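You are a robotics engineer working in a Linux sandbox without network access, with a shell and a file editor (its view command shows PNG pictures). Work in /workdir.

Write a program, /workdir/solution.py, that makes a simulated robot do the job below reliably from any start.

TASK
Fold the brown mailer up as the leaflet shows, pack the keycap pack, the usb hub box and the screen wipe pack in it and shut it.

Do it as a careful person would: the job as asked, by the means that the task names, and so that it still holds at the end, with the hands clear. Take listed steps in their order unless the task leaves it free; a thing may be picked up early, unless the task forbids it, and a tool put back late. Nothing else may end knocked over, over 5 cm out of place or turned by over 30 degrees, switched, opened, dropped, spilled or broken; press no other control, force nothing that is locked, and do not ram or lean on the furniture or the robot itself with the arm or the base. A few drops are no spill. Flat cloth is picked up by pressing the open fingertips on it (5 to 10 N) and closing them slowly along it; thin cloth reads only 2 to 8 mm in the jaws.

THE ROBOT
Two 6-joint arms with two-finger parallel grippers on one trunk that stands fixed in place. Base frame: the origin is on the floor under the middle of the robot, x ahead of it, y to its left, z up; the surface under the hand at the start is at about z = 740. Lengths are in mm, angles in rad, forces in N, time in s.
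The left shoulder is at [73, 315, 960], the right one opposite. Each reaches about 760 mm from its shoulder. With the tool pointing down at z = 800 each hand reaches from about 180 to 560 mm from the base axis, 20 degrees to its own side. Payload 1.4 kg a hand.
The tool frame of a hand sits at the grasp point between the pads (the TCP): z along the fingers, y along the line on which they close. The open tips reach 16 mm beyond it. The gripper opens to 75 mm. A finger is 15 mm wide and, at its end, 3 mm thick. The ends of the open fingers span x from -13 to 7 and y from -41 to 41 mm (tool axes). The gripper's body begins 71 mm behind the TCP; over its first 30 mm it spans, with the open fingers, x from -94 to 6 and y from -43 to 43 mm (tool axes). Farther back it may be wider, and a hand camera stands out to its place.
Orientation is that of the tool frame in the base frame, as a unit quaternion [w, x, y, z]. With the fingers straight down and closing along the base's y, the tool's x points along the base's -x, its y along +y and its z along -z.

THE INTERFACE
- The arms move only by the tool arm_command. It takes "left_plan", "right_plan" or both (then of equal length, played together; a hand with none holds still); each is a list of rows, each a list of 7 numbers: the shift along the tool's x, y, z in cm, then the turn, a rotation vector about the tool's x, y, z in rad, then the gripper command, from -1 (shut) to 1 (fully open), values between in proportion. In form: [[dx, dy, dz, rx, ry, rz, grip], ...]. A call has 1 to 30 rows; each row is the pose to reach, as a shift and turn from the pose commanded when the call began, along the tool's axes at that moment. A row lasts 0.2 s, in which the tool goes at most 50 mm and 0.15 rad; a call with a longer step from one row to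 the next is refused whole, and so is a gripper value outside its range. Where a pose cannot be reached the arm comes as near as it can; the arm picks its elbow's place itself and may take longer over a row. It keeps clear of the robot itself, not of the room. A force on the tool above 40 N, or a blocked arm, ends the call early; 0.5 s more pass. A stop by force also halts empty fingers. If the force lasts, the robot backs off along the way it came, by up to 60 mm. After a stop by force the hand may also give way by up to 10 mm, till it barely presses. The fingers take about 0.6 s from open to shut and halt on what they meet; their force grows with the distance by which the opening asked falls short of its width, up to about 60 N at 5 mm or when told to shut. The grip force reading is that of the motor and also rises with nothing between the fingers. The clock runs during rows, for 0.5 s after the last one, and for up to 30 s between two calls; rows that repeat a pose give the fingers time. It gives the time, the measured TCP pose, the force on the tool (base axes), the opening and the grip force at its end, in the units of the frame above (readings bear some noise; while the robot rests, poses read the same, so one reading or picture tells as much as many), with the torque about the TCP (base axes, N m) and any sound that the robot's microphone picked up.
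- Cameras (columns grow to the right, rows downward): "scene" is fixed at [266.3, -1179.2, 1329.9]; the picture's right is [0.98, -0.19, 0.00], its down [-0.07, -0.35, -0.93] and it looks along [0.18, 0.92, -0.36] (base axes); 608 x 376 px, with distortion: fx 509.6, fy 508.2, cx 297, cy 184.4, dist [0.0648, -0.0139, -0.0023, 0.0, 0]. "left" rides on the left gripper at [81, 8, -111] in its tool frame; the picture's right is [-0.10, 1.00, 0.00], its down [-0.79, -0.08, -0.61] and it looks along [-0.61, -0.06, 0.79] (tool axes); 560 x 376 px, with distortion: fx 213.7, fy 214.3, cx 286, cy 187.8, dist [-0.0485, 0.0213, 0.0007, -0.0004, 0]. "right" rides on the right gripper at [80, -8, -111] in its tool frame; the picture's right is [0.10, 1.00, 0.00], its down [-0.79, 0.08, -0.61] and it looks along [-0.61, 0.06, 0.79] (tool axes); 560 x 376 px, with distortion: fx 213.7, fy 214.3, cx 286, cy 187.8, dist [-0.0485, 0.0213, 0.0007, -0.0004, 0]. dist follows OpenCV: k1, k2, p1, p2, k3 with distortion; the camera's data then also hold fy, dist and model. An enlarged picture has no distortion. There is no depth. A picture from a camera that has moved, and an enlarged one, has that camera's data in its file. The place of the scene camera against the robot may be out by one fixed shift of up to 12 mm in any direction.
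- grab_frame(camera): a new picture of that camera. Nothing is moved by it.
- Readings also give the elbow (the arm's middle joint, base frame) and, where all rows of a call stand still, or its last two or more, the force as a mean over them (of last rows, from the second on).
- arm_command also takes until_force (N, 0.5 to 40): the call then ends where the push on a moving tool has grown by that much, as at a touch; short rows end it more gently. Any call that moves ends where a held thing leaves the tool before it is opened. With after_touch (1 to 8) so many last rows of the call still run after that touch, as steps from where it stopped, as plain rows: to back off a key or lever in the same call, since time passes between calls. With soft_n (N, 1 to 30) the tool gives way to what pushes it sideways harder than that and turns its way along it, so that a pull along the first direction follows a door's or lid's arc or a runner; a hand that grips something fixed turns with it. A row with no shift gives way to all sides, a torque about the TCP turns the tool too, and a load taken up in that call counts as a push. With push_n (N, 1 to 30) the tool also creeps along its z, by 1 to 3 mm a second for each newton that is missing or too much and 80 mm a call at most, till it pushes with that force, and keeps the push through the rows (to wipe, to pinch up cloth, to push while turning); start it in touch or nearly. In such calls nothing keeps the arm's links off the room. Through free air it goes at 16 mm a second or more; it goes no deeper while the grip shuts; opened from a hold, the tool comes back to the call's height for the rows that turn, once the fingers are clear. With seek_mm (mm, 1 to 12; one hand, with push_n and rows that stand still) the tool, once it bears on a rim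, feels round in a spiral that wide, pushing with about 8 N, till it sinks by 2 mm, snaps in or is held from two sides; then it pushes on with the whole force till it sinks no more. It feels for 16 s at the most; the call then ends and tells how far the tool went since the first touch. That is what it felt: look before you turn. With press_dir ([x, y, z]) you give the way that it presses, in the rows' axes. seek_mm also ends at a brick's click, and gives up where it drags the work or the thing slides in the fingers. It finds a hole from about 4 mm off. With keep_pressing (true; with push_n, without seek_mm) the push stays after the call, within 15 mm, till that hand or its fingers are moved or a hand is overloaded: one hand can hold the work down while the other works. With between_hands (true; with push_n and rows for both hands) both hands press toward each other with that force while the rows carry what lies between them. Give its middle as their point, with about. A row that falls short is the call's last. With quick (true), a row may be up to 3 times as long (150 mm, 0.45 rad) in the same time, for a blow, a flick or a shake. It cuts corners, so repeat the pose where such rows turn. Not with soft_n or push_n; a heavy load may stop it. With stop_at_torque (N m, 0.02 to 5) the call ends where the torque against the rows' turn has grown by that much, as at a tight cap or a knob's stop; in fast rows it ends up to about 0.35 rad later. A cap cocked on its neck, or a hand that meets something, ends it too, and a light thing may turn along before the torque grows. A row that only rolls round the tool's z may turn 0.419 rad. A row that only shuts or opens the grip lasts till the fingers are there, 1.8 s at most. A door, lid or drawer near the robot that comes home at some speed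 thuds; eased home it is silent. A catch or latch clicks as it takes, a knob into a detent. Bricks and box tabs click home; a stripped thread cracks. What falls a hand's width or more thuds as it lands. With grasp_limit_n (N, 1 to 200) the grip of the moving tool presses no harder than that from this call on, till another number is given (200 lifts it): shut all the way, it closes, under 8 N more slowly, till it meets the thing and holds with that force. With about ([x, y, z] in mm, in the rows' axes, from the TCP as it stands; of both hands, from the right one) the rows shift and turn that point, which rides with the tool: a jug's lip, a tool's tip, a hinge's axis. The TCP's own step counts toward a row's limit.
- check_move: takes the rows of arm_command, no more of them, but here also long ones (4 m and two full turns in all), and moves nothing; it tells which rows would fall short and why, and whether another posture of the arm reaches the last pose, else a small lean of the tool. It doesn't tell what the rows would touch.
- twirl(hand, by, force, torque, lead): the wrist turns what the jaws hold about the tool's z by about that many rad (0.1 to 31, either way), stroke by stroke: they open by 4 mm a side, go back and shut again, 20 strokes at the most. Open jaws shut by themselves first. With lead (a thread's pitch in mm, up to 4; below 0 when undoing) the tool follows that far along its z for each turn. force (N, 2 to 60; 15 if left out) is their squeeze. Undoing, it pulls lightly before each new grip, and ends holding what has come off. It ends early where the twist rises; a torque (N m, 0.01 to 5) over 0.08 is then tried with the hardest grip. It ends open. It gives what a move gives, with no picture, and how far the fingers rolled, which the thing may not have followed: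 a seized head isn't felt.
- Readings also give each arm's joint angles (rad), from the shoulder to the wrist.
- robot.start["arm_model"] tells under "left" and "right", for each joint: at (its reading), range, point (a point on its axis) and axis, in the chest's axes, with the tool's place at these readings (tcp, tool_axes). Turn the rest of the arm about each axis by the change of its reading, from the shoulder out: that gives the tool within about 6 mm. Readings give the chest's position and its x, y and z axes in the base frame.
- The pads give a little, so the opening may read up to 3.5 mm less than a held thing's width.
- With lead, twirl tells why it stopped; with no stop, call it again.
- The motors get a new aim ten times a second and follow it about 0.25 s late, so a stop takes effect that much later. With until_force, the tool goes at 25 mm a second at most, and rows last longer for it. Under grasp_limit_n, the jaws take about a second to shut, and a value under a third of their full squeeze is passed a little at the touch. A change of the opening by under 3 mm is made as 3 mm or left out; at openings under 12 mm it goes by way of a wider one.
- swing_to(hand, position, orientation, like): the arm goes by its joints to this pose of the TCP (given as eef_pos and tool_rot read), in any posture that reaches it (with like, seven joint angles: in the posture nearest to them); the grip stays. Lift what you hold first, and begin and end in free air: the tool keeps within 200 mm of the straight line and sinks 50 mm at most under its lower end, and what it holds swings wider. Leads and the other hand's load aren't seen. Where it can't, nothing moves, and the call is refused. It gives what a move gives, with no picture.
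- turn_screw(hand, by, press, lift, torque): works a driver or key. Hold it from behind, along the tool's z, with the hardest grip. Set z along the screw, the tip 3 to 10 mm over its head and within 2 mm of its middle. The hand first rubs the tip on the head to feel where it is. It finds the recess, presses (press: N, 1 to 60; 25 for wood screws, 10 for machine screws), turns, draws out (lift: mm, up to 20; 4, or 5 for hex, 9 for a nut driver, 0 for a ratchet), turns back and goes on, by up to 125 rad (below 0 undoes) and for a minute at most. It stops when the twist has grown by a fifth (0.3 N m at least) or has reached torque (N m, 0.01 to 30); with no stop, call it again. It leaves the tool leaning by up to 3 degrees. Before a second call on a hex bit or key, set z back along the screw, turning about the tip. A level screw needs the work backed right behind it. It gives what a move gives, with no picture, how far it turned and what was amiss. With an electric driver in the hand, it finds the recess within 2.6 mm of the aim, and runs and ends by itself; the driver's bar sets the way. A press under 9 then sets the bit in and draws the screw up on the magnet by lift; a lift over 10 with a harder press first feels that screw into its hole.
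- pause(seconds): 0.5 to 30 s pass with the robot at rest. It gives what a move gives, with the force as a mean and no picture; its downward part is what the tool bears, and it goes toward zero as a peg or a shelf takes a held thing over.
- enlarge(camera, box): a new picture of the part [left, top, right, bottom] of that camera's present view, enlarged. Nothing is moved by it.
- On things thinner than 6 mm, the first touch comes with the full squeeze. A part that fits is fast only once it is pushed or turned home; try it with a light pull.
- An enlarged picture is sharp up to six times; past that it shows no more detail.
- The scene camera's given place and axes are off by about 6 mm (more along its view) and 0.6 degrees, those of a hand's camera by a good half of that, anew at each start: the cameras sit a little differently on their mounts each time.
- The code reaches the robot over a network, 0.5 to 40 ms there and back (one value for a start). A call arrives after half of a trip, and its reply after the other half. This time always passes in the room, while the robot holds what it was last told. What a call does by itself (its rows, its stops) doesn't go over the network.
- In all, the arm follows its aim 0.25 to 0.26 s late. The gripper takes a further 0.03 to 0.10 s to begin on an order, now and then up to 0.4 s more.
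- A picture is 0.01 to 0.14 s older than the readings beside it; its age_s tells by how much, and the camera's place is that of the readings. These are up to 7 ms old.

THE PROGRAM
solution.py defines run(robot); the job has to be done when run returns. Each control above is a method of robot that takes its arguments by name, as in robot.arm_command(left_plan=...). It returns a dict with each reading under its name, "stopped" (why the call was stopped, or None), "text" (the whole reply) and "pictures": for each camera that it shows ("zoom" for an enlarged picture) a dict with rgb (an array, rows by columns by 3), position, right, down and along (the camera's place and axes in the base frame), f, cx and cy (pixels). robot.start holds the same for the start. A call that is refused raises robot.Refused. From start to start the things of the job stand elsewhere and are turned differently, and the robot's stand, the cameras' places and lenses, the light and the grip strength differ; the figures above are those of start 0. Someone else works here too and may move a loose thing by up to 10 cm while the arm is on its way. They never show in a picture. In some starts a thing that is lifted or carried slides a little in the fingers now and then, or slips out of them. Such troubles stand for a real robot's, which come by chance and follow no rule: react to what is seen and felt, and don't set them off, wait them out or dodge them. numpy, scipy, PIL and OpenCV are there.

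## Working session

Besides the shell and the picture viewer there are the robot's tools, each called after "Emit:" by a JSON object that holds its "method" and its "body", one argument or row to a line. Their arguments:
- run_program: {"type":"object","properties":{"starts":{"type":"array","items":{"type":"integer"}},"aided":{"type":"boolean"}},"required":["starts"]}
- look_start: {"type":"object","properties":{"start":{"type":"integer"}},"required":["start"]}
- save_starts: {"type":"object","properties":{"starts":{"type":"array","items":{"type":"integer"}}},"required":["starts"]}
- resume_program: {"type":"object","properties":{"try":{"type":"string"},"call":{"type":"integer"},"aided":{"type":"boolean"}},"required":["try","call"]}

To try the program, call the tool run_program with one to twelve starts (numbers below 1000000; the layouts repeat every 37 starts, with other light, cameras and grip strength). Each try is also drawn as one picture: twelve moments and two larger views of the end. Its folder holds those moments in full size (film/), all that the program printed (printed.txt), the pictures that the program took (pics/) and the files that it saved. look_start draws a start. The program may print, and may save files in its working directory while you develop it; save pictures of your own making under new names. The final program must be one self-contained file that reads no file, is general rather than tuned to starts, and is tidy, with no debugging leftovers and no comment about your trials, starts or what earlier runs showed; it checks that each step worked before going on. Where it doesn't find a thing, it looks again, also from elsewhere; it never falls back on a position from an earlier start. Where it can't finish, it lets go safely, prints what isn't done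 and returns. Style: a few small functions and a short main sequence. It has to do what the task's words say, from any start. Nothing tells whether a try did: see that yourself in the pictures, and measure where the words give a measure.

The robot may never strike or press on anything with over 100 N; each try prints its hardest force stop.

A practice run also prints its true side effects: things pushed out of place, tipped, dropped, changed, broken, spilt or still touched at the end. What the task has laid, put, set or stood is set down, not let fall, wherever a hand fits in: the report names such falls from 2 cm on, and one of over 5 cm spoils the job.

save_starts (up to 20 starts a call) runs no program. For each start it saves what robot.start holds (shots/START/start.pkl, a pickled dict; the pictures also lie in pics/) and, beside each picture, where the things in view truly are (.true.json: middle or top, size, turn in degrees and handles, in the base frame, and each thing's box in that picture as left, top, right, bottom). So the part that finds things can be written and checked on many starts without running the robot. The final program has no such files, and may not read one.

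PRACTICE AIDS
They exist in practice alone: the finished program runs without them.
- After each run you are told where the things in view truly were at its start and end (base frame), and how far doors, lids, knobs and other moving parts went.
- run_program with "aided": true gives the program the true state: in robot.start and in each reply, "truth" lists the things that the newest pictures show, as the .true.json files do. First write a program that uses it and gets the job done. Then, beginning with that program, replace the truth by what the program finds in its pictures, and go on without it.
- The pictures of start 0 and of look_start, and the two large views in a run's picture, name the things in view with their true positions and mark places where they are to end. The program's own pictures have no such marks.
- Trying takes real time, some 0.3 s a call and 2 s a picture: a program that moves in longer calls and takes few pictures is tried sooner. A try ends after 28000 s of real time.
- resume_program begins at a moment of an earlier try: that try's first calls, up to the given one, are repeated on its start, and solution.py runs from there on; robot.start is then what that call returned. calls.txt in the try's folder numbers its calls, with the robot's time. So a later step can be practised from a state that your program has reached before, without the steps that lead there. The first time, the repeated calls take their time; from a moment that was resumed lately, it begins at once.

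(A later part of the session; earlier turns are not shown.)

```bash
cd /workdir && cat src/steps.py
```

```text
# ------------------------------------------------------------------ folding

SPRING_BACK = .58  # the share of its deepest fold that a crease keeps, about
EARS = ("back ear", 1), ("front ear", -1)
DWELL = 12  # seconds for which a fold is held so that it sets
# v, z, roll, opening and push of the inner finger as it takes a side wall over and down
ROLL_PATH = ((120, 92, 30, 75, -1, 0), (80, 100, 20, 75, -1, -.5), (55, 90, 18, 75, -1, -1.5), (42, 68, 15, 75, 0, -2),
             (46, 45, 8, 54, 1, -1.5), (50, 25, 3, 48, 1, 0), (58, 15, 0, 40, 0, 0), (70, 15, 0, 27, 0, 0), (80, 16, 0, 16, 0, 0))
REROLL_PATH = ((110, 120, 30, 75, 0, 0), (105, 85, 30, 75, 0, 0), (55, 88, 28, 75, -1, 0)) + ROLL_PATH[3:]
# angles of the lid and of its tuck flap, and the push on the flap and along it, as the lid comes down
SHUT_PATH = ((5, 90, 3.3, 0, 40), (16, 93, 3.3, .5), (27, 96, 3.3, .8), (38, 102, 3.3, 1.4), (49, 108, 3.3, 1.9),
             (57, 109, 3.3, 1.9), (63, 109, 3, 1.9), (69, 106, 2.5, 1.9))


def overfold(hand, crease, fold, least, first, most, place=LOOKOUT):
    """Folds a crease farther and farther past its place till it springs back to no less than `least`."""
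    folds, top, hand.job.unsure = hand.job.mailer.folds, first, [crease]
    for _ in range(4):
        if folds[crease] >= least:
            return
        fold(top)
        folds[crease] = SPRING_BACK * top
        hand.look(crease, place=place)
        if folds[crease] < .4 * top:
            break
        top = min(most, top * (least + 3) / folds[crease])
    if folds[crease] < least - 4:
        raise Trouble(f"the {crease} crease stays at {folds[crease]:.0f} degrees")


def at_back(hand, angle, bend=1.0, inward=1.0, out=0):
    """The open fingers astride the lid's wing, the far one behind it, as the back wall stands at this angle."""
    def by_angle(*values):
        return np.interp(angle, (10, 40, 80, 100, 125, 155), values)
    lean, along = by_angle(-2, 8, 20, 15, 5, 5), angle + 4 * bend
    slope, overlap = max(lean, angle + 7 * bend - 90), min(16, 70 * sin(min(hand.job.mailer.folds["back"], 90)) - 4)
    edge = folded(("wing", LEFT), (216.3 + out, 100 + .37 * out, 0), 4 * bend, 7 * bend, angle)
    edge += overlap * np.array([sin(slope), 0, -cos(slope)])
    point = edge + (folded("lid", (152, 79, -2), 7, angle) - edge) * by_angle(0, 0, 0, 0, 1, 1)
    inward, onward = by_angle(5, 3, 1.5, 1.5, 1, 0) * inward, by_angle(1.5, 1.5, 1.2, 1.2, 1.8, 4.5) * bend
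    du, dz = arc_push(along, inward, onward)
    return hand.at(point, (by_angle(62, 65, 85, 95, 107, 107), by_angle(36, 36, 42, 48, 56, 56), -lean), 70,
                   (du, -inward * by_angle(.37, .2, 0, 0, 0, 0), dz), 1)


def arc_push(angle, inward, onward):
    """Level and upward part of a push toward the hinge of a panel at this angle and around it."""
    return -inward * cos(angle) - onward * sin(angle), onward * cos(angle) - inward * sin(angle)


def pry(hand, at_edge, inward, onward, top):
    """Lifts a flat panel by a finger pad pressed on its edge, and holds it up so that it then stays off the table."""
    hand.travel(at_edge(0, 0, 0, 10).but((0, 0, 25)))
    hand.go(at_edge(0, 0, 0, 8), at_edge(0, 0, -3, 8), step=5)
    hand.trim[2] = (hand.tip() - hand.aim.tip)[2]
    hand.go(at_edge(0, 0, -.5, 8), at_edge(0, 2, -1, 0), *[at_edge(0, 4, -1, 0)] * 2, step=5)
    way = unit(hand.aim.push * (1, 1, 0))
    hand.trim += way * np.clip((hand.tip() - hand.aim.tip) @ way, 0, 8)
    hand.go(*[at_edge(0, *push, 0) for push in ((1.5, -4), (1.5, -4), (inward, -4), (inward, -2), (inward, 0))])
    hand.go(*[at_edge(angle, inward, onward * min(1, angle / 12), 0) for angle in np.linspace(2, top, 8)], step=4)
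    hand.job.wait(8)
    hand.go(at_edge(.75 * top, inward, onward, 0), at_edge(.55 * top, inward / 2, 0, 0), at_edge(.5 * top, 0, 0, 0),
            at_edge(.5 * top, 0, 0, 18), step=5)


def lift_back(hand):
    def at_edge(angle, inward, onward, out, pitch=None):
        bend = min(.65 * angle, 10)
        edge = folded(("wing", LEFT), (216.3 + out, 100 + .37 * out, 0), .6 * bend, bend, angle) + (0, 0, 3)
        du, dz = arc_push(angle + bend / 2, inward, onward)
        return hand.at(edge, (66, pitch or least_pitch, 5, min(angle + bend, 32)), 66, (du, -.37 * inward, dz), 1)
    least_pitch = next((pitch for pitch in (26, 30, 34) if hand.reaches(at_edge(0, 0, 0, 10, pitch).but((0, 0, 25)))), 38)
    pry(hand, at_edge, 5, 1.2, 42)
    hand.job.mailer.folds["back"] = 18
    hand.look("back")


def push_back(hand, top):
    """Takes the lid's wing between the open fingers and pushes the back wall up to this angle."""
    rest = hand.job.mailer.folds["back"]
    hand.travel(at_back(hand, .88 * rest, 0, 0, 30).but((0, 0, 40 * cos(rest))))
    hand.go(at_back(hand, .88 * rest, 0, 0, 20), at_back(hand, .88 * rest, 0, 0), *[at_back(hand, rest, 0)] * 2,
            *[at_back(hand, angle) for angle in np.linspace(rest + 10, top, 10)], step=9)


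def fold_back(hand, top):
    push_back(hand, top)
    hand.follow(*[at_back(hand, top)] * 3, most=10)
    hand.job.wait(DWELL)
    hand.trim[:] = 0
    hand.go(*[at_back(hand, angle) for angle in np.linspace(top, .72 * top, 6)], at_back(hand, .6 * top, .3, 0),
            at_back(hand, .5 * top, 0, 0, 5), at_back(hand, .5 * top, 0, 0, 40), step=10)


def raise_back(job):
    """Raises the back wall half way, so that the lid is clear of the table."""
    hand, folds = job.hand(LEFT), job.mailer.folds
    place_mailer(job, job.first_site)
    with hand.other.holding((-5, 35, 6), (90, 28, -12), (2, 0, -20)):
        if folds["back"] < 5:
            lift_back(hand)
        if folds["back"] < 5:
            raise Trouble("the lid did not come off the table")
        overfold(hand, "back", lambda top: fold_back(hand, top), 33, 72, 74)


def stand_back(job):
    hand = job.hand(LEFT)
    place_mailer(job, np.minimum(job.site, (job.mailer.place[0], 0, 0)))
    with hand.other.holding((0, 178, 6), (90, 35, 0), (0, 0, -20), 70, 70):
        overfold(hand, "back", lambda top: fold_back(hand, top), 82, 149, 153)


def at_front(hand, angle, inward, onward, out, overlap):
    """The open fingers astride the front wall's edge, the near one `overlap` behind it."""
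    lean = np.interp(angle, (100, 140), (-10, -18))
    slope, (du, dz) = max(lean, angle - 90), arc_push(angle, inward, onward)
    point = folded("front", (-119 - out, 42, 0), angle) - overlap * np.array([sin(slope), 0, cos(slope)])
    return hand.at(point, (90, np.interp(angle, (20, 90), (25, 38)), lean), 36, (-du, 0, dz), -1)


def tip_up(hand):
    """Lifts the blank by its upright lid while the front wall is held flat, which bends that wall's crease."""
    def on_wing(rise, pull=0.0):
        return hand.at((113 * cos(rise) - 48, 96, 120 + 113 * sin(rise)), (90, 45, 0), 0, (0, 0, pull))
    push_back(hand, 80)
    hand.go(*[on_wing(9)] * 4, *[on_wing(rise, 3) for rise in range(12, 65, 4)], step=9)
    hand.job.wait(8)
    hand.go(on_wing(45, 2), on_wing(35, 1), on_wing(25))
    hand.go(*[at_back(hand, angle, bend, 0, out).but(hand.job.mailer.axes @ (-8, 0, 38))
              for angle, bend, out in ((80, .5, 0), (65, 0, 0), (60, 0, 5), (60, 0, 45))])
    hand.job.mailer.folds.update(front=20, back=42)


def fold_front(hand, top):
    def at_wall(angle, inward=1, onward=1.0, out=0):
        return at_front(hand, angle, inward * np.interp(angle, (20, 60, 100), (7, 2, 0)),
                        onward * np.interp(angle, (20, 125, 150), (4, 3.5, 7)), out, min(12, 62 * sin(rest) - 3))
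    rest = hand.job.mailer.folds["front"]
    hand.travel(at_front(hand, rest, 0, 0, 16, 0).but((0, 0, 15)))
    hand.go(at_wall(rest, 0, 0, 10), at_wall(rest, 0, 0), at_wall(rest, 1, 0), at_wall(rest, 1, .25), step=5)
    hand.go(*[at_wall(angle) for angle in np.linspace(rest + 10, top, 12)], step=4)
    hand.job.wait(DWELL)
    hand.go(*[at_wall(angle, 0, .25) for angle in np.linspace(top, .6 * top, 6)],
            at_wall(.48 * top, 0, 0, 2), at_wall(.5 * top, 0, 0, 35), step=6)


def stand_front(job):
    hand, folds = job.hand(RIGHT), job.mailer.folds
    place_mailer(job, np.array([max(365, job.table_edge + 100), 0, 0]))
    if folds["front"] < 12:
        with hand.holding((-71, 15, 6), (90, 28, -12), (0, 0, -22)):
            tip_up(hand.other)
        hand.look("front", "back")
    if folds["front"] < 12:
        raise Trouble("the front wall did not come off the table")
    with hand.other.holding((22, 25, 6), (75, 30, 22), (-5, 0, -22)):
        overfold(hand, "front", lambda top: fold_front(hand, top), 79, 141, 144)


def holding_front(hand):
    hand.look()
    return hand.holding((-56.5, 52, 43), (90, 35, 0), (0, 0, -18), 44, aside=-58 * cos(hand.job.mailer.folds["front"]))


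def holding_side(hand):
    return hand.holding((-10, 91.5, 70), (0, 20, 33), (0, 0, -14))


def fold_ear(hand, name, end):
    """Sweeps an ear inward with the shut fingers; `end` is 1 at the back and -1 at the front."""
    def at_ear(angle, reach=37, z=None):
        point = (end * (57.5 - reach * sin(angle) + 5 * cos(angle)), 90 + reach * cos(angle) + 5 * sin(angle),
                 z or np.interp(angle, (50, 110), (25, 33)))
        return hand.at(point, (11, np.interp(angle, (10, 100), (10, 50)), 41) if end > 0 else (90, 50, 0))
    hand.travel(at_ear(50, 75, 100), *[at_ear(angle, 75, 45) for angle in (50, 10, -35)])
    hand.follow(*map(at_ear, np.linspace(-35, 151 + 7 * end, 12)))
    hand.job.wait(DWELL)
    hand.go(*map(at_ear, (125, 105, 85, 60)), at_ear(50, 75, 50), at_ear(50, 75, 100), step=10)
    hand.job.mailer.folds[name, hand.side] = 85


def fold_ears(job, side):
    hand, folds = job.hand(side), job.mailer.folds
    job.unsure = [(name, side) for name, _ in EARS]
    with holding_front(hand.other):
        for name, end in EARS:
            if folds[name, side] < 45:
                fold_ear(hand, name, end)
        hand.look(*job.unsure)
        if min(map(folds.get, job.unsure)) < 45:
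            raise Trouble("an ear still sticks out")


def nudge_back(hand):
    """Pushes the back wall upright again by the lid's wing."""
    hand.travel(*[hand.at(point, (90, 55, 0)) for point in ((20, 170, 130), (112, 170, 125))])
    hand.go(*[hand.at(point, (90, 55, 0)) for point in ((112, 120, 125), (48, 120, 130), (80, 120, 130), (80, 170, 130),
                                                        (20, 170, 150))], step=12)
    hand.look("back")


def tip_sideways(hand):
    """Rolls the box by its front wall onto the far side wall, which bends that wall's crease."""
    def rolled(angle):
        turn = rotation(np.radians(angle) * hand.side * hand.job.mailer.axes[:, 0])
        return Aim(hinge + turn @ (hold.tip - hinge), turn @ hold.axes, 0, (0, 0, -1))
    hold, hinge = hand.aim, hand.job.mailer.world((0, -93.3 * hand.side, 0))
    hand.other.rest()
    hand.go(*map(rolled, np.linspace(0, 47, 11)))
    hand.job.wait(8)
    hand.go(*map(rolled, np.linspace(47, 4, 10)))
    hand.follow(rolled(2), rolled(0), most=5)
    hand.go(rolled(0).toward(hold, .4), hold)


def raise_side(hand):
    """Gets the shut fingers under the side wall's edge and lifts it half way."""
    def edge(angle):
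        return folded(("inner", LEFT), (-5, 224.5, 0), folds["inner", hand.side], folds["top", hand.side], angle)

    def under_edge(angle, inward=1, onward=1, out=0):
        point = edge(angle) + (0, 3 + out, 0) - min(18, edge(rest)[2] - 5) * np.array([0, cos(63), sin(63)])
        return hand.at(point, (0, 35, 38), 0, (0, *arc_push(angle, inward, onward)))
    folds = hand.job.mailer.folds
    rest = folds["outer", hand.side]
    if edge(rest)[2] < 15:
        raise Trouble("the side wall did not come off the table")
    hand.travel(under_edge(rest + 10, 0, 0, 30).but((0, 0, 20)))
    hand.follow(under_edge(rest, 0, 0, 20), under_edge(rest, 0, 0, 5), under_edge(rest, 0, 0), most=8)
    hand.go(*[under_edge(angle) for angle in np.linspace(rest, 45, 3)], step=5)
    hand.trim[:] = 0


def roll_side(hand):
    """Rolls the side wall up, over the ears and down into the box."""
    def aims(path):
        return [hand.at((np.interp(z, (25, 88), (11, 2)), v, z), (0, 43, roll), width, (0, *push), -1)
                for v, z, roll, width, *push in path]
    folds = hand.job.mailer.folds
    if folds["top", hand.side] + folds["inner", hand.side] < 60:
        raise_side(hand)
        hand.go(*aims(ROLL_PATH), step=5)
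    else:
        hand.travel(*aims(REROLL_PATH[:1]))
        hand.go(*aims(REROLL_PATH), step=5)


def latch_side(hand):
    """Closes the double wall just so far that its tabs stand over their slots, and presses them home with the palm."""
    def astride(z, width, force=0):
        return hand.at((16, 89.8 - max(0, width - 10) / 4, z), (0, 44, 0), width).but(push=(0, 0, -force), up=63)

    def press(width):
        hand.go(*[astride(26, 15)] * 4, *[astride(z, width) for z in np.linspace(26, 16, 6)],
                *[astride(15, width, force) for force in (*range(0, 19, 2), 18, 12, 6, 0)], astride(22, width), step=4)
    gap = 9.7
    for _ in range(5):
        if not hand.clicked:
            press(gap)
            gap += np.clip(9.8 - hand.width, -.6, .6)
    if not hand.clicked:
        raise Trouble("the tabs did not click")
    press(15)
    hand.go(astride(24, 30), astride(40, 30), astride(85, 30).but((-14, 0, 0)), astride(100, 30).but((-14, 40 * hand.side, 0)))


def fold_side(job, side):
    hand, folds = job.hand(side), job.mailer.folds
    job.unsure = [(name, side) for name in ("outer", "top", "inner")]
    if hand.clicked:
        return folds.update(dict.fromkeys(job.unsure, 90))
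    with holding_front(hand.other):
        for ears in ([], EARS):
            if folds["outer", side] < 10:
                for ear in ears:
                    fold_ear(hand, *ear)
                tip_sideways(hand.other)
                hand.look(("outer", side))
        if folds["back"] < 84:
            nudge_back(hand)
        roll_side(hand)
        folds.update({(name, side): 90 for name in ("outer", "top", "inner", "front ear", "back ear")}, front=90, back=89)
        latch_side(hand)


def fold_tuck(job):
    """Pinches the tuck flap from the side and rolls it over, which also leans the lid back."""
    def at_flap(angle, lid, width=0, v=58):
        return hand.at(folded("tuck", (247.5, v, 1.5), angle, lid, 89), (90, 65, 0, angle + lid - 1), width)

    def fold(top):
        rest, lid, end = folds["tuck"], folds["lid"], .57 * top
        hand.travel(at_flap(rest, lid, 40, 150).but((-50, 0, 20)), at_flap(rest, lid, 40, 110))
        hand.follow(at_flap(rest, lid, 40, 90), at_flap(rest, lid, 40), step=10)
        hand.go(*[at_flap(rest, lid)] * 3,
                *[at_flap(angle, min(0, (angle - 30) / (top - 30) * (74 - top))) for angle in np.linspace(rest, top, 12)])
        job.wait(5)
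        hand.go(*[at_flap(*each) for each in np.linspace((top, 74 - top), (end, -18), 5)],
                *[at_flap(end, -18, 30)] * 2, at_flap(end, -18, 30, 130))
    hand, folds = job.hand(LEFT), job.mailer.folds
    with holding_front(hand.other):
        overfold(hand, "tuck", fold, 57, 115, 130)


def fold_wing(job, side):
    """Sweeps a wing of the lid inward and squeezes it against the lid."""
    def at_wing(angle, push=0.0, reach=43):
        point = folded(("wing", LEFT), (161.6, 82.3 + reach, -2.5), angle, folds["lid"] + 2 * push * cos(angle), 90)
        return hand.at(point, (88, 60, 0, folds["lid"] - 2), 50, (-push * cos(angle), -push * sin(angle), 0), -1)

    def squeeze(gap):
        return hand.at(folded("lid", (161.6, 48, 0), folds["lid"], 90), (88, 60, 0, folds["lid"] - 2), gap, finger=1)

    def fold(top):
        rest = folds["wing", side]
        hand.travel(at_wing(60, 0, 110), at_wing(rest - 20, 0, 80))
        hand.follow(at_wing(rest - 25), *[at_wing(angle, min(3, (angle - rest) / 5)) for angle in np.linspace(rest + 5, 125, 7)],
                    most=15)
        hand.trim[:] = 0
        hand.go(squeeze(35), squeeze(25), *[squeeze(12)] * 2, step=6)
        job.wait(.5 + (top - 150) / 2)
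        hand.go(squeeze(25), squeeze(35), at_wing(125, 1), at_wing(105, .5), at_wing(80), at_wing(60, 0, 60), at_wing(50, 0, 110))
    hand, folds = job.hand(side), job.mailer.folds
    with holding_front(hand.other):
        overfold(hand, ("wing", side), fold, 80, 150, 180, FRONT_LOOKOUT)


# ------------------------------------------------------ packing and shutting

PACKING_WAYS = (-37, -37, 3), (19, 3, 9), (56, 48, 11)


def put_in(job, pack, first, last, hover):
    """Lowers the pack into the box `first` to the left of its middle, and slides it up to its neighbour, to `last`."""
    def at_place(v, above, back=0):
        aim = hand.at((4, v * hand.side, CARD + GRIP_HEIGHT + hover + above), (0, min(pitch, 36), -.27 * v * hand.side))
        return aim.but(-back * aim.axes[:, 2])
    for tries_left in (2, 1, 0):
        if any(is_packed(pack, job.mailer, view) for view in job.look()):
            return
        if not tries_left:
            raise Trouble(f"the {pack.name} does not stay in the box")
        hand, pitch = take(job, pack, PACKING_PITCHES)
        with holding_side(hand.other):
            hand.go(hand.aim.but((0, 0, 40)), step=10)
            hand.trim[:] = 0
            hand.go(*[hand.at(point, (0, min(pitch, 36), 0)) for point in ((-20, 210, 100), (-48, 145, 105))],
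                    at_place(first, 22, 85), at_place(first, 22, 45), step=16)
            hand.follow(at_place(first, 12, 20), at_place(first, 10), most=8)
            hand.follow(at_place(first, 0), at_place(last, 0), step=3, most=10, repeats=2)
            release(hand, 6)
            hand.go(*[at_place(last, *each).but(width=hand.aim.width) for each in ((10, 10), (10, 110))])


def shut(job):
    """Pulls the lid down by its tuck flap, which is kept bent so that it goes in behind the front wall."""
    def at_flap(lid, tuck, inward=0.0, along=0.0, reach=38, off=0):
        tilt = max(0, lid - 25)
        point = folded("tuck", (229.5 + reach, 15, -off), tuck, lid, 91) + (0, 0, 3.5 * cos(tilt))
        push = (-inward * cos(lid + tuck) - along * cos(lid), 0, -inward * sin(lid + tuck) - along * sin(lid))
        return hand.at(point, (90, 30, 0, tilt), 46, push, -1)

    def on_lid(lid, tilt, force):
        return hand.at(folded("lid", (195.6, 15, 0), lid, 91) + (0, 0, 3.5), (90, 30, 0, tilt), 50, (0, 0, -force), 1)
    hand, folds = job.hand(LEFT), job.mailer.folds
    job.look()
    with holding_side(hand.other):
        lid, tuck = folds["lid"], folds["tuck"]
        hand.travel(hand.at((0, 170, 225), (90, 30, 0), 46), at_flap(lid, tuck, off=25))
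        hand.follow(at_flap(lid, tuck, reach=42, off=5), at_flap(lid, tuck, 1, 0, 42), at_flap(lid + 8, tuck + 15, 3, -.8, 41),
                    *[at_flap(*each) for each in SHUT_PATH], most=10)
        hand.trim[:] = 0
        hand.go(on_lid(70, 35, 2), on_lid(78, 15, 3), on_lid(87, -3, 3), step=4)
        press = hand.at((-30, 15, 69), (90, 30, 0), 20)
        hand.go(hand.aim.but((0, 0, 25)), press.but((0, 0, 30)), press, press.but(push=(0, 0, -5)), step=6)
        job.wait(DWELL)
        hand.go(press, press.but((0, 0, 40)), step=4)
    folds.update(lid=90, tuck=90)
    job.look("lid", place=LOW_LOOKOUT)
    if folds["lid"] < 85:
        raise Trouble("the lid stands open")


# ------------------------------------------------------------------ the job

def let_go(job):
    """Eases off and draws the hands out, the one that holds the mailer last; a pack is put back where it lay."""
    for hand in sorted(job.arms, key=lambda hand: hand is job.holder):
        pack, hand.load = hand.load, None
        hand.restart(hand.sent, hand.aim.width)
        carries, width = pack and hand.width > pack.size[1] - 6, min(75, hand.width + 20)
        aim = hand.aim.but(width=0 if carries else width)
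        backs = [aim.but((0, 0, 70 - back) - back * aim.axes[:, 2]) for back in (55, 35, 15, 0) if hand is not job.holder]
        back = next(filter(hand.reaches, backs), aim.but((0, 0, 50)))
        with suppress(Trouble):
            if aim.tip[2] < TABLE + 190:
                hand.go(*[hand.aim] * 3, *[aim] * 3, back, hand.above(back, max(0, TABLE + 170 - back.tip[2])))
            if carries:
                hand.go(hand.grasp.but((0, 0, 100), 0), hand.grasp.but(width=0), *[hand.grasp] * 3, hand.above(hand.grasp, 120))
            hand.go(hand.aim, grasp_limit_n=200)
        p, R = chain(hand.side, hand.sent)[:2]
        with suppress(job.robot.Refused):
            job.take(job.robot.swing_to(hand=hand.name, position=p.tolist(),
                                        orientation=np.roll(Rotation.from_matrix(R).as_quat(), 1).tolist()))
        hand.restart(hand.sent, hand.aim.width)
    job.holder = None


def attempt(job, step, *arguments):
    """Does a step; where it goes wrong, lets go, looks and begins it again."""
    for tries_left in (3, 2, 1, 0):
        try:
            if tries_left < 3 and step is not survey:
                job.look(*job.unsure)
            return step(job, *arguments)
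        except (Trouble, job.robot.Refused):
            let_go(job)
            if not tries_left:
                raise


def steps(job):
    return [("find the things", survey),
            *[("set the packs aside", make_room, pack) for pack in job.packs],
            ("raise the lid", raise_back),
            ("stand the front wall up", stand_front),
            ("stand the back wall up", stand_back),
            *[("fold the ears in", fold_ears, side) for side in (LEFT, RIGHT)],
            *[("roll the side walls in", fold_side, side) for side in (RIGHT, LEFT)],
            ("fold the tuck flap", fold_tuck),
            *[("fold the lid's wings", fold_wing, side) for side in (LEFT, RIGHT)],
            *[(f"pack the {pack.name}", put_in, pack, *way) for pack, way in zip(job.packs, PACKING_WAYS)],
            ("shut the lid", shut)]
```

```bash
cd /workdir && cat src/core.py src/model.py
```

```text
"""Folds a roll-end mailer, packs three things in it and shuts it."""
import copy
import re
from contextlib import contextmanager, suppress
from itertools import product

import cv2
import numpy as np
from scipy.ndimage import map_coordinates
from scipy.optimize import least_squares
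from scipy.spatial.transform import Rotation

TABLE = 740.0
CARD = 3.0
LEFT, RIGHT = 1, -1


class Trouble(Exception):
    """A step could not be done."""


# ---------------------------------------------------------------- geometry

def sin(degrees):
    return np.sin(np.radians(degrees))


def cos(degrees):
    return np.cos(np.radians(degrees))


def rotation(vector):
    return cv2.Rodrigues(np.array(vector, float))[0]


def rotvec(matrix):
    return Rotation.from_matrix(matrix).as_rotvec()


def about_z(degrees):
    return rotation([0, 0, np.radians(degrees)])


def unit(v):
    return v / np.linalg.norm(v, axis=-1, keepdims=True)


# -------------------------------------------------------------------- arms

LINKS = np.array([[20, 0, 0], [0, 0, 264], [245, 0, 60], [74, 0, 0], [0, 0, 0], [166.3, 0, -44]])
JOINT_AXES = (2, 1, 1, 1, 2, 0)
LOWER = np.array([-2.58, -1.535, -1.535, -1.535, -1.535, -2.059])
UPPER = np.array([2.58, 2.059, 1.483, 1.535, 1.535, 2.059])
FLANGE = np.array([[0, 0, 1.0], [0, 1, 0], [-1, 0, 0]])
STIFFNESS = np.array([80, 80, 80, 10, 10, 10.0])  # N m / rad
FRICTION = np.array([7.7, 11.5, 18, 21, 18, 15]) / 1000  # rad by which a joint trails its command
LOAD_FRICTION = np.array([0, 2, 0, 7, 0, 0]) / 1000  # and for each N m that it bears
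SAG = np.array([0, 4, 1, 1, 0, 0]) / 1000
TIP = 16.0
CAMERA = np.array([90, 0, -122])  # the back of a hand's camera in the tool frame
TRUNK = 180.0  # how far ahead that must stay to clear the robot's own platform
# Mean and spread (mm, mrad) of the terms by which a hand differs from its readings, as in error_terms.
ERROR_PRIOR = np.array([
    (-2, 8), (0, 8), (-7, 4), (0, 35), (12, 30), (0, 35),  # joint zeros
    (-3, .2), (-1.6, .5), (-.5, .2), (-2.7, 1.4), (-2.2, 1.7), (-2.8, 2.7),  # backlash
    (-1.3, 1), (0, 1.3), (6.7, 1), (3.2, 1), (0, 1), (-.6, 1),  # joint scales
    (1.5, .3), (0, .3), (6.4, 1.5), (6.7, 1.8), (1.7, .1), (1.7, .1),  # bending and play under weight
    (0, 12), (-1, 10), (-2.7, 2), (0, 3), (-15.5, 7),  # seat of the shoulder
    (-1.8, .3), (0, .3), (-1.4, .5), (0, 2.5), (-2, 1),  # seat of the hand
    (-2.5, .1), (-2.7, .1), (-.8, .1)])  # link lengths


def chain(side, q):
    """The tool's place and axes, and each joint's place and axis."""
    p, R, points, axes = np.array([60, 300.0 * side, 960]), np.eye(3), [], []
    for angle, axis, link in zip(q, JOINT_AXES, LINKS):
        points.append(p)
        axes.append(R[:, axis])
        R = R @ rotation(np.eye(3)[axis] * angle)
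        p = p + R @ link
    return p, R @ FLANGE, np.array(points), np.array(axes)


def solve_joints(side, p, R):
    """Joint angles for a tool pose; the arm is left stretched where it cannot reach."""
    wrist = p - 166.3 * R[:, 2] - 44 * R[:, 0] - [60, 300 * side, 960]
    pan = np.arctan2(wrist[1], wrist[0])
    M = rotation([0, 0, -pan]) @ R @ FLANGE.T
    pitch = np.pi / 2 - np.arctan2(M[0, 0], -M[2, 0])
    r, z = np.hypot(*wrist[:2]) - 20 - 74 * np.cos(pitch), wrist[2] + 74 * np.sin(pitch)
    upper, fore = np.linalg.norm(LINKS[1:3], axis=1)
    span = np.clip(np.hypot(r, z), 20, upper + fore - .1)
    shoulder = np.arctan2(r, z) - np.arccos((upper ** 2 + span ** 2 - fore ** 2) / (2 * upper * span))
    elbow = np.arctan2(245, -60) - np.arccos((upper ** 2 + fore ** 2 - span ** 2) / (2 * upper * fore))
    return np.array([pan, shoulder, elbow, pitch - shoulder - elbow,
                     np.arcsin(np.clip(M[1, 0], -1, 1)), np.arctan2(-M[1, 2], M[1, 1])])


def joint_room(q):
    """How far the posture is from a joint's limit or a stretched elbow."""
    return min((q - LOWER).min(), (UPPER - q).min(), q[2] + 1.1)


def statics(side, q):
    """The tool's Jacobian, and the torque of the arm's own weight at each joint."""
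    p, R, P, axes = chain(side, q)
    centres = [*(P[1:4] + P[2:5]) / 2, P[4] + 20 * R[:, 2], P[4] + 75 * R[:, 2]]
    weight = np.zeros(6)
    for n, (centre, mass) in enumerate(zip(centres, (1.47, .98, .47, .4, .55)), 2):
        arm = centre - P[:n]
        weight[:n] += mass * 9.81e-3 * (arm[:, 0] * axes[:n, 1] - arm[:, 1] * axes[:n, 0])
    return np.vstack([np.cross(axes, p - P).T, axes.T]), weight


def error_terms(side, q, drive):
    """Shift and turn of the true hand for one unit of each term of ERROR_PRIOR."""
    p, R, P, _ = chain(side, q)
    J, weight = statics(side, q)
    J, one, none = J / 1000, np.eye(3), np.zeros((3, 3))
    return np.hstack([
        J, J * drive, J * q, (J * weight)[:, 1:5], (J * np.tanh(weight / .05))[:, 3:5],
        np.vstack([one, none]), np.vstack([np.cross(one, p - P[0]).T, one])[:, :2] / 1000,
        np.vstack([R, none]), np.vstack([none, R])[:, :2] / 1000,
        np.vstack([unit(P[2:5] - P[1:4]).T, none])])


def attitude(side, yaw, pitch, roll, tilt=0):
    """Tool axes: camera turned outward by yaw; wrist leant to the camera by pitch, sideways by roll, to the robot by tilt."""
    lean = rotation(np.radians([-side * roll, 0, 0])) @ rotation(np.radians([0, -pitch, 0]))
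    return rotation(np.radians([0, -tilt, 0])) @ about_z(-side * yaw) @ lean @ np.diag([-1.0, 1, -1])


class Aim:
    """Where a hand is to be: the middle of its fingertips, its axes, its opening, its push, and how far up that acts."""

    def __init__(self, tip, axes, width=0.0, push=(0, 0, 0), up=0):
        self.tip, self.axes, self.width, self.push, self.up = np.array(tip, float), axes, width, np.array(push, float), up

    def but(self, shift=(0, 0, 0), width=None, push=(0, 0, 0), up=0):
        return Aim(self.tip + shift, self.axes, self.width if width is None else width, push, up)

    def toward(self, other, share):
        turn = rotation(rotvec(other.axes @ self.axes.T) * share)
        return Aim(self.tip + (other.tip - self.tip) * share, turn @ self.axes,
                   self.width + (other.width - self.width) * share, self.push + (other.push - self.push) * share,
                   max(self.up, other.up))

    def camera(self):
        return self.tip + self.axes @ (CAMERA - (0, 0, TIP))

    def rows_to(self, other, step):
        turn = np.linalg.norm(rotvec(other.axes @ self.axes.T))
        return int(np.ceil(max(1, np.linalg.norm(other.tip - self.tip) / step, turn / (.1 if step < 15 else .2))))


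class Arm:
    """One arm: what it was told, where it truly is, and how to command it past its friction."""

    def __init__(self, side, reading):
        self.side, self.name = side, "left" if side == LEFT else "right"
        self.terms, self.load, self.clicked = ERROR_PRIOR[:, 0].copy(), None, False
        self.certainty = np.diag(ERROR_PRIOR[:, 1] ** -2.0)
        self.read(reading)
        self.restart(self.q, self.width)

    def read(self, reading):
        w, x, y, z = reading[self.name + "_tool_rot"]
        axes = Rotation.from_quat([x, y, z, w]).as_matrix()
        self.q = solve_joints(self.side, np.array(reading[self.name + "_eef_pos"]), axes)
        self.width = reading[self.name + "_width"]

    def restart(self, command, width):
        self.command, self.sent, self.wanted, self.drive = command, command, self.q, np.zeros(6)
        self.aim, self.trim = Aim(self.tip(), self.pose()[1], width), np.zeros(3)

    def present_terms(self):
        drive = np.clip((self.command - self.q) / (FRICTION + [0, .018, 0, .004, 0, 0]), -1, 1)
        return error_terms(self.side, self.q, drive)

    def pose(self):
        p, R = chain(self.side, self.q)[:2]
        error = self.present_terms() @ self.terms
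        return p + error[:3], rotation(error[3:]) @ R

    def tip(self):
        p, R = self.pose()
        return p + TIP * R[:, 2]

    def learn(self, miss, covariance, centre):
        """Improves the error terms from a shift and turn about `centre` by which the hand was seen to be off."""
        terms = self.present_terms()
        terms[:3] += np.cross(terms[3:].T, centre - self.pose()[0]).T
        weighted = terms.T @ np.linalg.inv(covariance + np.diag([.6] * 3 + [.0025] * 3) ** 2)
        self.certainty = self.certainty + weighted @ terms
        self.terms = self.terms + np.linalg.solve(self.certainty, weighted @ miss)

    def joints(self, aim, drive=0):
        p = aim.tip - TIP * aim.axes[:, 2]
        q = solve_joints(self.side, p, aim.axes)
        for _ in range(2):
            error = error_terms(self.side, q, drive) @ self.terms
            q = solve_joints(self.side, p - error[:3], rotation(-error[3:]) @ aim.axes)
        return q

    def reaches(self, *aims):
        for q in map(self.joints, aims):
            p, R = chain(self.side, q)[:2]
            if joint_room(q) < .08 or p[0] + R[0] @ CAMERA - 20 * abs(R[0, 1]) < TRUNK:
                return False
        return True

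    def eased(self, aim):
        """The aim, with the tool turned to point away from the shoulder as little as is needed to reach it."""
        bearing = np.arctan2(aim.tip[1] - 300 * self.side, aim.tip[0] - 60)
        easy = Aim(aim.tip, rotation([0, 0, bearing]) @ attitude(self.side, 0, 55, 0), aim.width, aim.push)
        for share in np.arange(0, .33, .02):
            if joint_room(self.joints(aim.toward(easy, share))) > .05:
                return aim.toward(easy, share)
        raise Trouble(f"the {self.name} arm does not reach")

    def advance(self, aim):
        """Takes the next aim of a path and gives the joint angles and the opening to command for it."""
        q = self.joints(aim.but(self.trim))
        self.drive = np.clip(self.drive + (q - self.wanted) / .003, -1, 1)
        J, weight = statics(self.side, q)
        lead = FRICTION + LOAD_FRICTION * abs(weight) - self.terms[6:12] / 1000
        load = np.r_[aim.push, np.cross(aim.push, aim.up * aim.axes[:, 2])]
        command = q + self.drive * lead - SAG + J.T @ load / 1000 / STIFFNESS
        self.aim, self.wanted, self.command = aim, q, np.clip(command, LOWER + .01, UPPER - .01)
        return self.command, aim.width

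    def rows(self, commands):
        """The rows for these joint angles and openings, from the pose that was sent last."""
        p0, R0 = chain(self.side, self.sent)[:2]
        rows = []
        for self.sent, width in commands:
            p, R = chain(self.side, self.sent)[:2]
            grip = min(width / 37.5 - 1, 1) if width > 6 else -1
            rows.append([float(v) for v in (*R0.T @ (p - p0) / 10, *rotvec(R0.T @ R), grip)])
        return rows


class Body:
    """Both arms."""

    def __init__(self, robot, arms):
        self.robot, self.arms = robot, arms

    def take(self, reply):
        for arm in self.arms:
            arm.read(reply)
        return reply

    def wait(self, seconds):
        self.take(self.robot.pause(seconds=seconds))

    def go(self, ways, step=8, **options):
        """Leads each arm through its aims in straight lines, at `step` mm a row."""
        paths = {arm: [arm.aim] for arm in ways}
        for aims in zip(*(map(arm.eased, way) for arm, way in ways.items())):
            count = max(path[-1].rows_to(aim, step) for path, aim in zip(paths.values(), aims))
            for path, aim in zip(paths.values(), aims):
                path += [path[-1].toward(aim, k / count) for k in range(1, count + 1)]
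        self.play({arm: [arm.advance(aim) for aim in path[1:]] for arm, path in paths.items()}, options)

    def travel(self, ways):
        """A quick move through free air that eases off at its end."""
        eased = {}
        for arm, (*before, last) in ways.items():
            arm.trim = np.zeros(3)
            eased[arm] = before + [[arm.aim, *before][-1].toward(last, share) for share in (.8, .92, .98, 1)]
        self.go(eased, 30)

    def follow(self, ways, step=6, most=12, repeats=0):
        """Like go, but after each aim makes up for what the hands fell short by, up to `most` mm."""
        for aims in zip(*ways.values()):
            for _ in range(1 + repeats):
                self.go({arm: [aim] for arm, aim in zip(ways, aims)}, step)
                misses = [arm.aim.tip - arm.tip() for arm in ways]
                for arm, miss in zip(ways, misses):
                    arm.trim = np.clip(arm.trim + .7 * miss, -most, most)
                if np.abs(misses).max() < 2:
                    break

    def play(self, commands, options):
        """Sends the commands. A stop for card that slid off a finger is no reason not to go on."""
        stops, done, count = 0, 0, max(map(len, commands.values()))
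        while done < count:
            plans = {arm.name + "_plan": arm.rows(commands.get(arm, [(arm.command, arm.aim.width)] * count)[done:done + 30])
                     for arm in self.arms if arm in commands or arm.sent is not arm.command}
            reply = self.take(self.robot.arm_command(quick=True, **plans, **options))
            options = {}
            for arm in commands:
                arm.clicked |= "click" in reply["text"]
            if not reply["stopped"] and "out of reach" not in reply["text"]:
                done += 30
                continue
            for arm in self.arms:
                if reply["stopped"] or arm.name + " hand out of reach" in reply["text"]:
                    arm.sent = arm.q
            slid = re.search(r"row (\d+).*left the tool", reply["stopped"] or "")
            if not slid or stops > 8 or any(arm.load for arm in commands):
                raise Trouble(reply["stopped"] or "a move fell short")
            stops, done = stops + 1, done + int(slid[1]) - 1


# ------------------------------------------------------------- the mailer

def mirrored(half):
    return half + [(u, -v) for u, v in half[::-1]]


def die_cut():
    """The blank's panels (u toward the lid, v to the left): parent, a point of the hinge, its axis, outline."""
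    panels = {
        "base": (None, (0, 0), (1, 0), mirrored([(-56.5, 93.3), (56.5, 93.3)])),
        "front": ("base", (-56.5, 0), (0, 1),
                  mirrored([(-56.5, 90), (-119, 90), (-119, 11.5), (-111.2, 7.7), (-108, .1)])),
        "back": ("base", (56.5, 0), (0, -1), mirrored([(56.5, 90), (119.6, 90)])),
        "lid": ("back", (119.6, 0), (0, -1), mirrored([(119.6, 82.3), (229.5, 82.3)])),
        "tuck": ("lid", (229.5, 0), (0, -1),
                 mirrored([(229.5, 77.7), (265.7, 76.6), (275, 73.6), (282.2, 66.6), (285.8, 56.5)]))}
    sided = {
        "front ear": ("front", [(-116.7, 90), (-115.3, 117), (-101.2, 141.8), (-63, 141.8), (-59.5, 138), (-59.5, 90)]),
        "back ear": ("back", [(59.5, 90), (59.5, 138), (63, 141.8), (101.2, 141.8), (115.3, 117), (116.7, 90)]),
        "outer": ("base", [(-57.5, 93.3), (-57.5, 156.3), (57.5, 156.3), (57.5, 93.3)]),
        "top": ("outer", [(-53.8, 156.3), (-53.5, 163.2), (53.5, 163.2), (53.8, 156.3)]),
        "inner": ("top", [(-53.5, 163.2), (-50.5, 223.3), (-41, 223.4), (-39, 225.5), (-21, 225.5), (-19, 223.4),
                          (19, 223.4), (21, 225.5), (39, 225.5), (41, 223.4), (50.5, 223.3), (53.5, 163.2)]),
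        "wing": ("lid", [(123, 82.3), (127.9, 99.8), (136.2, 111.3), (152.2, 125.1), (168.9, 135.3),
                         (203.2, 135.3), (222.9, 82.3)])}
    for side in (LEFT, RIGHT):
        for name, (parent, outline) in sided.items():
            panels[name, side] = (parent if parent in panels else (parent, side), (0, side * outline[0][1]),
                                  (side, 0), [(u, side * v) for u, v in outline])
    return panels


PANELS = die_cut()


class Thing:
    """Something that stands on the table, with its own frame."""

    def __init__(self, x=0.0, y=0.0, turn=0.0):
        self.put(x, y, turn)

    def put(self, x, y, turn):
        self.place, self.centre, self.axes = np.array([x, y, turn], float), np.array([x, y, TABLE]), about_z(turn)

    def moved(self, place, **changes):
        thing = copy.copy(self)
        thing.put(*place)
        vars(thing).update(changes)
        return thing

    def world(self, point):
        return self.centre + np.asarray(point) @ self.axes.T

    def local(self, point):
        return (point - self.centre) @ self.axes


class Pack(Thing):
    SIDES = np.array([np.roll([(end, -1, -1), (end, -1, 1), (end, 1, 1), (end, 1, -1)], k, 1)
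                      for k in range(3) for end in (-1, 1)]) / 2

    def __init__(self, name, colour, *size):
        super().__init__()
        self.name, self.colour, self.size = name, colour, np.array(size, float)

    def faces(self):
        return self.world((self.SIDES + [0, 0, .5]) * self.size)


class Mailer(Thing):
    """The mailer, with the angle of each of its creases."""
    name, colour = "mailer", "brown"

    def __init__(self, *place):
        super().__init__(*place)
        self.folds = dict.fromkeys(PANELS, 0.0)

    def frames(self):
        """Turn and shift that take each panel's middle plane from the flat blank to the room."""
        frames = {None: (self.axes, self.centre + [0, 0, CARD / 2])}
        for name, (parent, point, axis, _) in PANELS.items():
            R, t = frames[parent]
            hinge, fold = np.array([*point, 0]), rotation(np.radians(self.folds[name]) * np.array([*axis, 0]))
            frames[name] = (R @ fold, t + R @ (hinge - fold @ hinge))
        return [np.array([frames[name][k] for name in PANELS]) for k in (0, 1)]

    def faces(self):
        return [np.array(panel[3]) @ R[:, :2].T + t + R[:, 2] * off
                for panel, R, t in zip(PANELS.values(), *self.frames()) for off in (-CARD / 2, CARD / 2)]


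def folded(panel, point, *angles):
    """Where a point of a panel comes to lie when the panel, its parent and so on are folded by these angles."""
    for angle in angles:
        panel, hinge, axis, _ = PANELS[panel]
        point = (*hinge, CARD / 2) + rotation(np.radians(angle) * np.array([*axis, 0])) @ np.subtract(point, (*hinge, CARD / 2))
    return point
```

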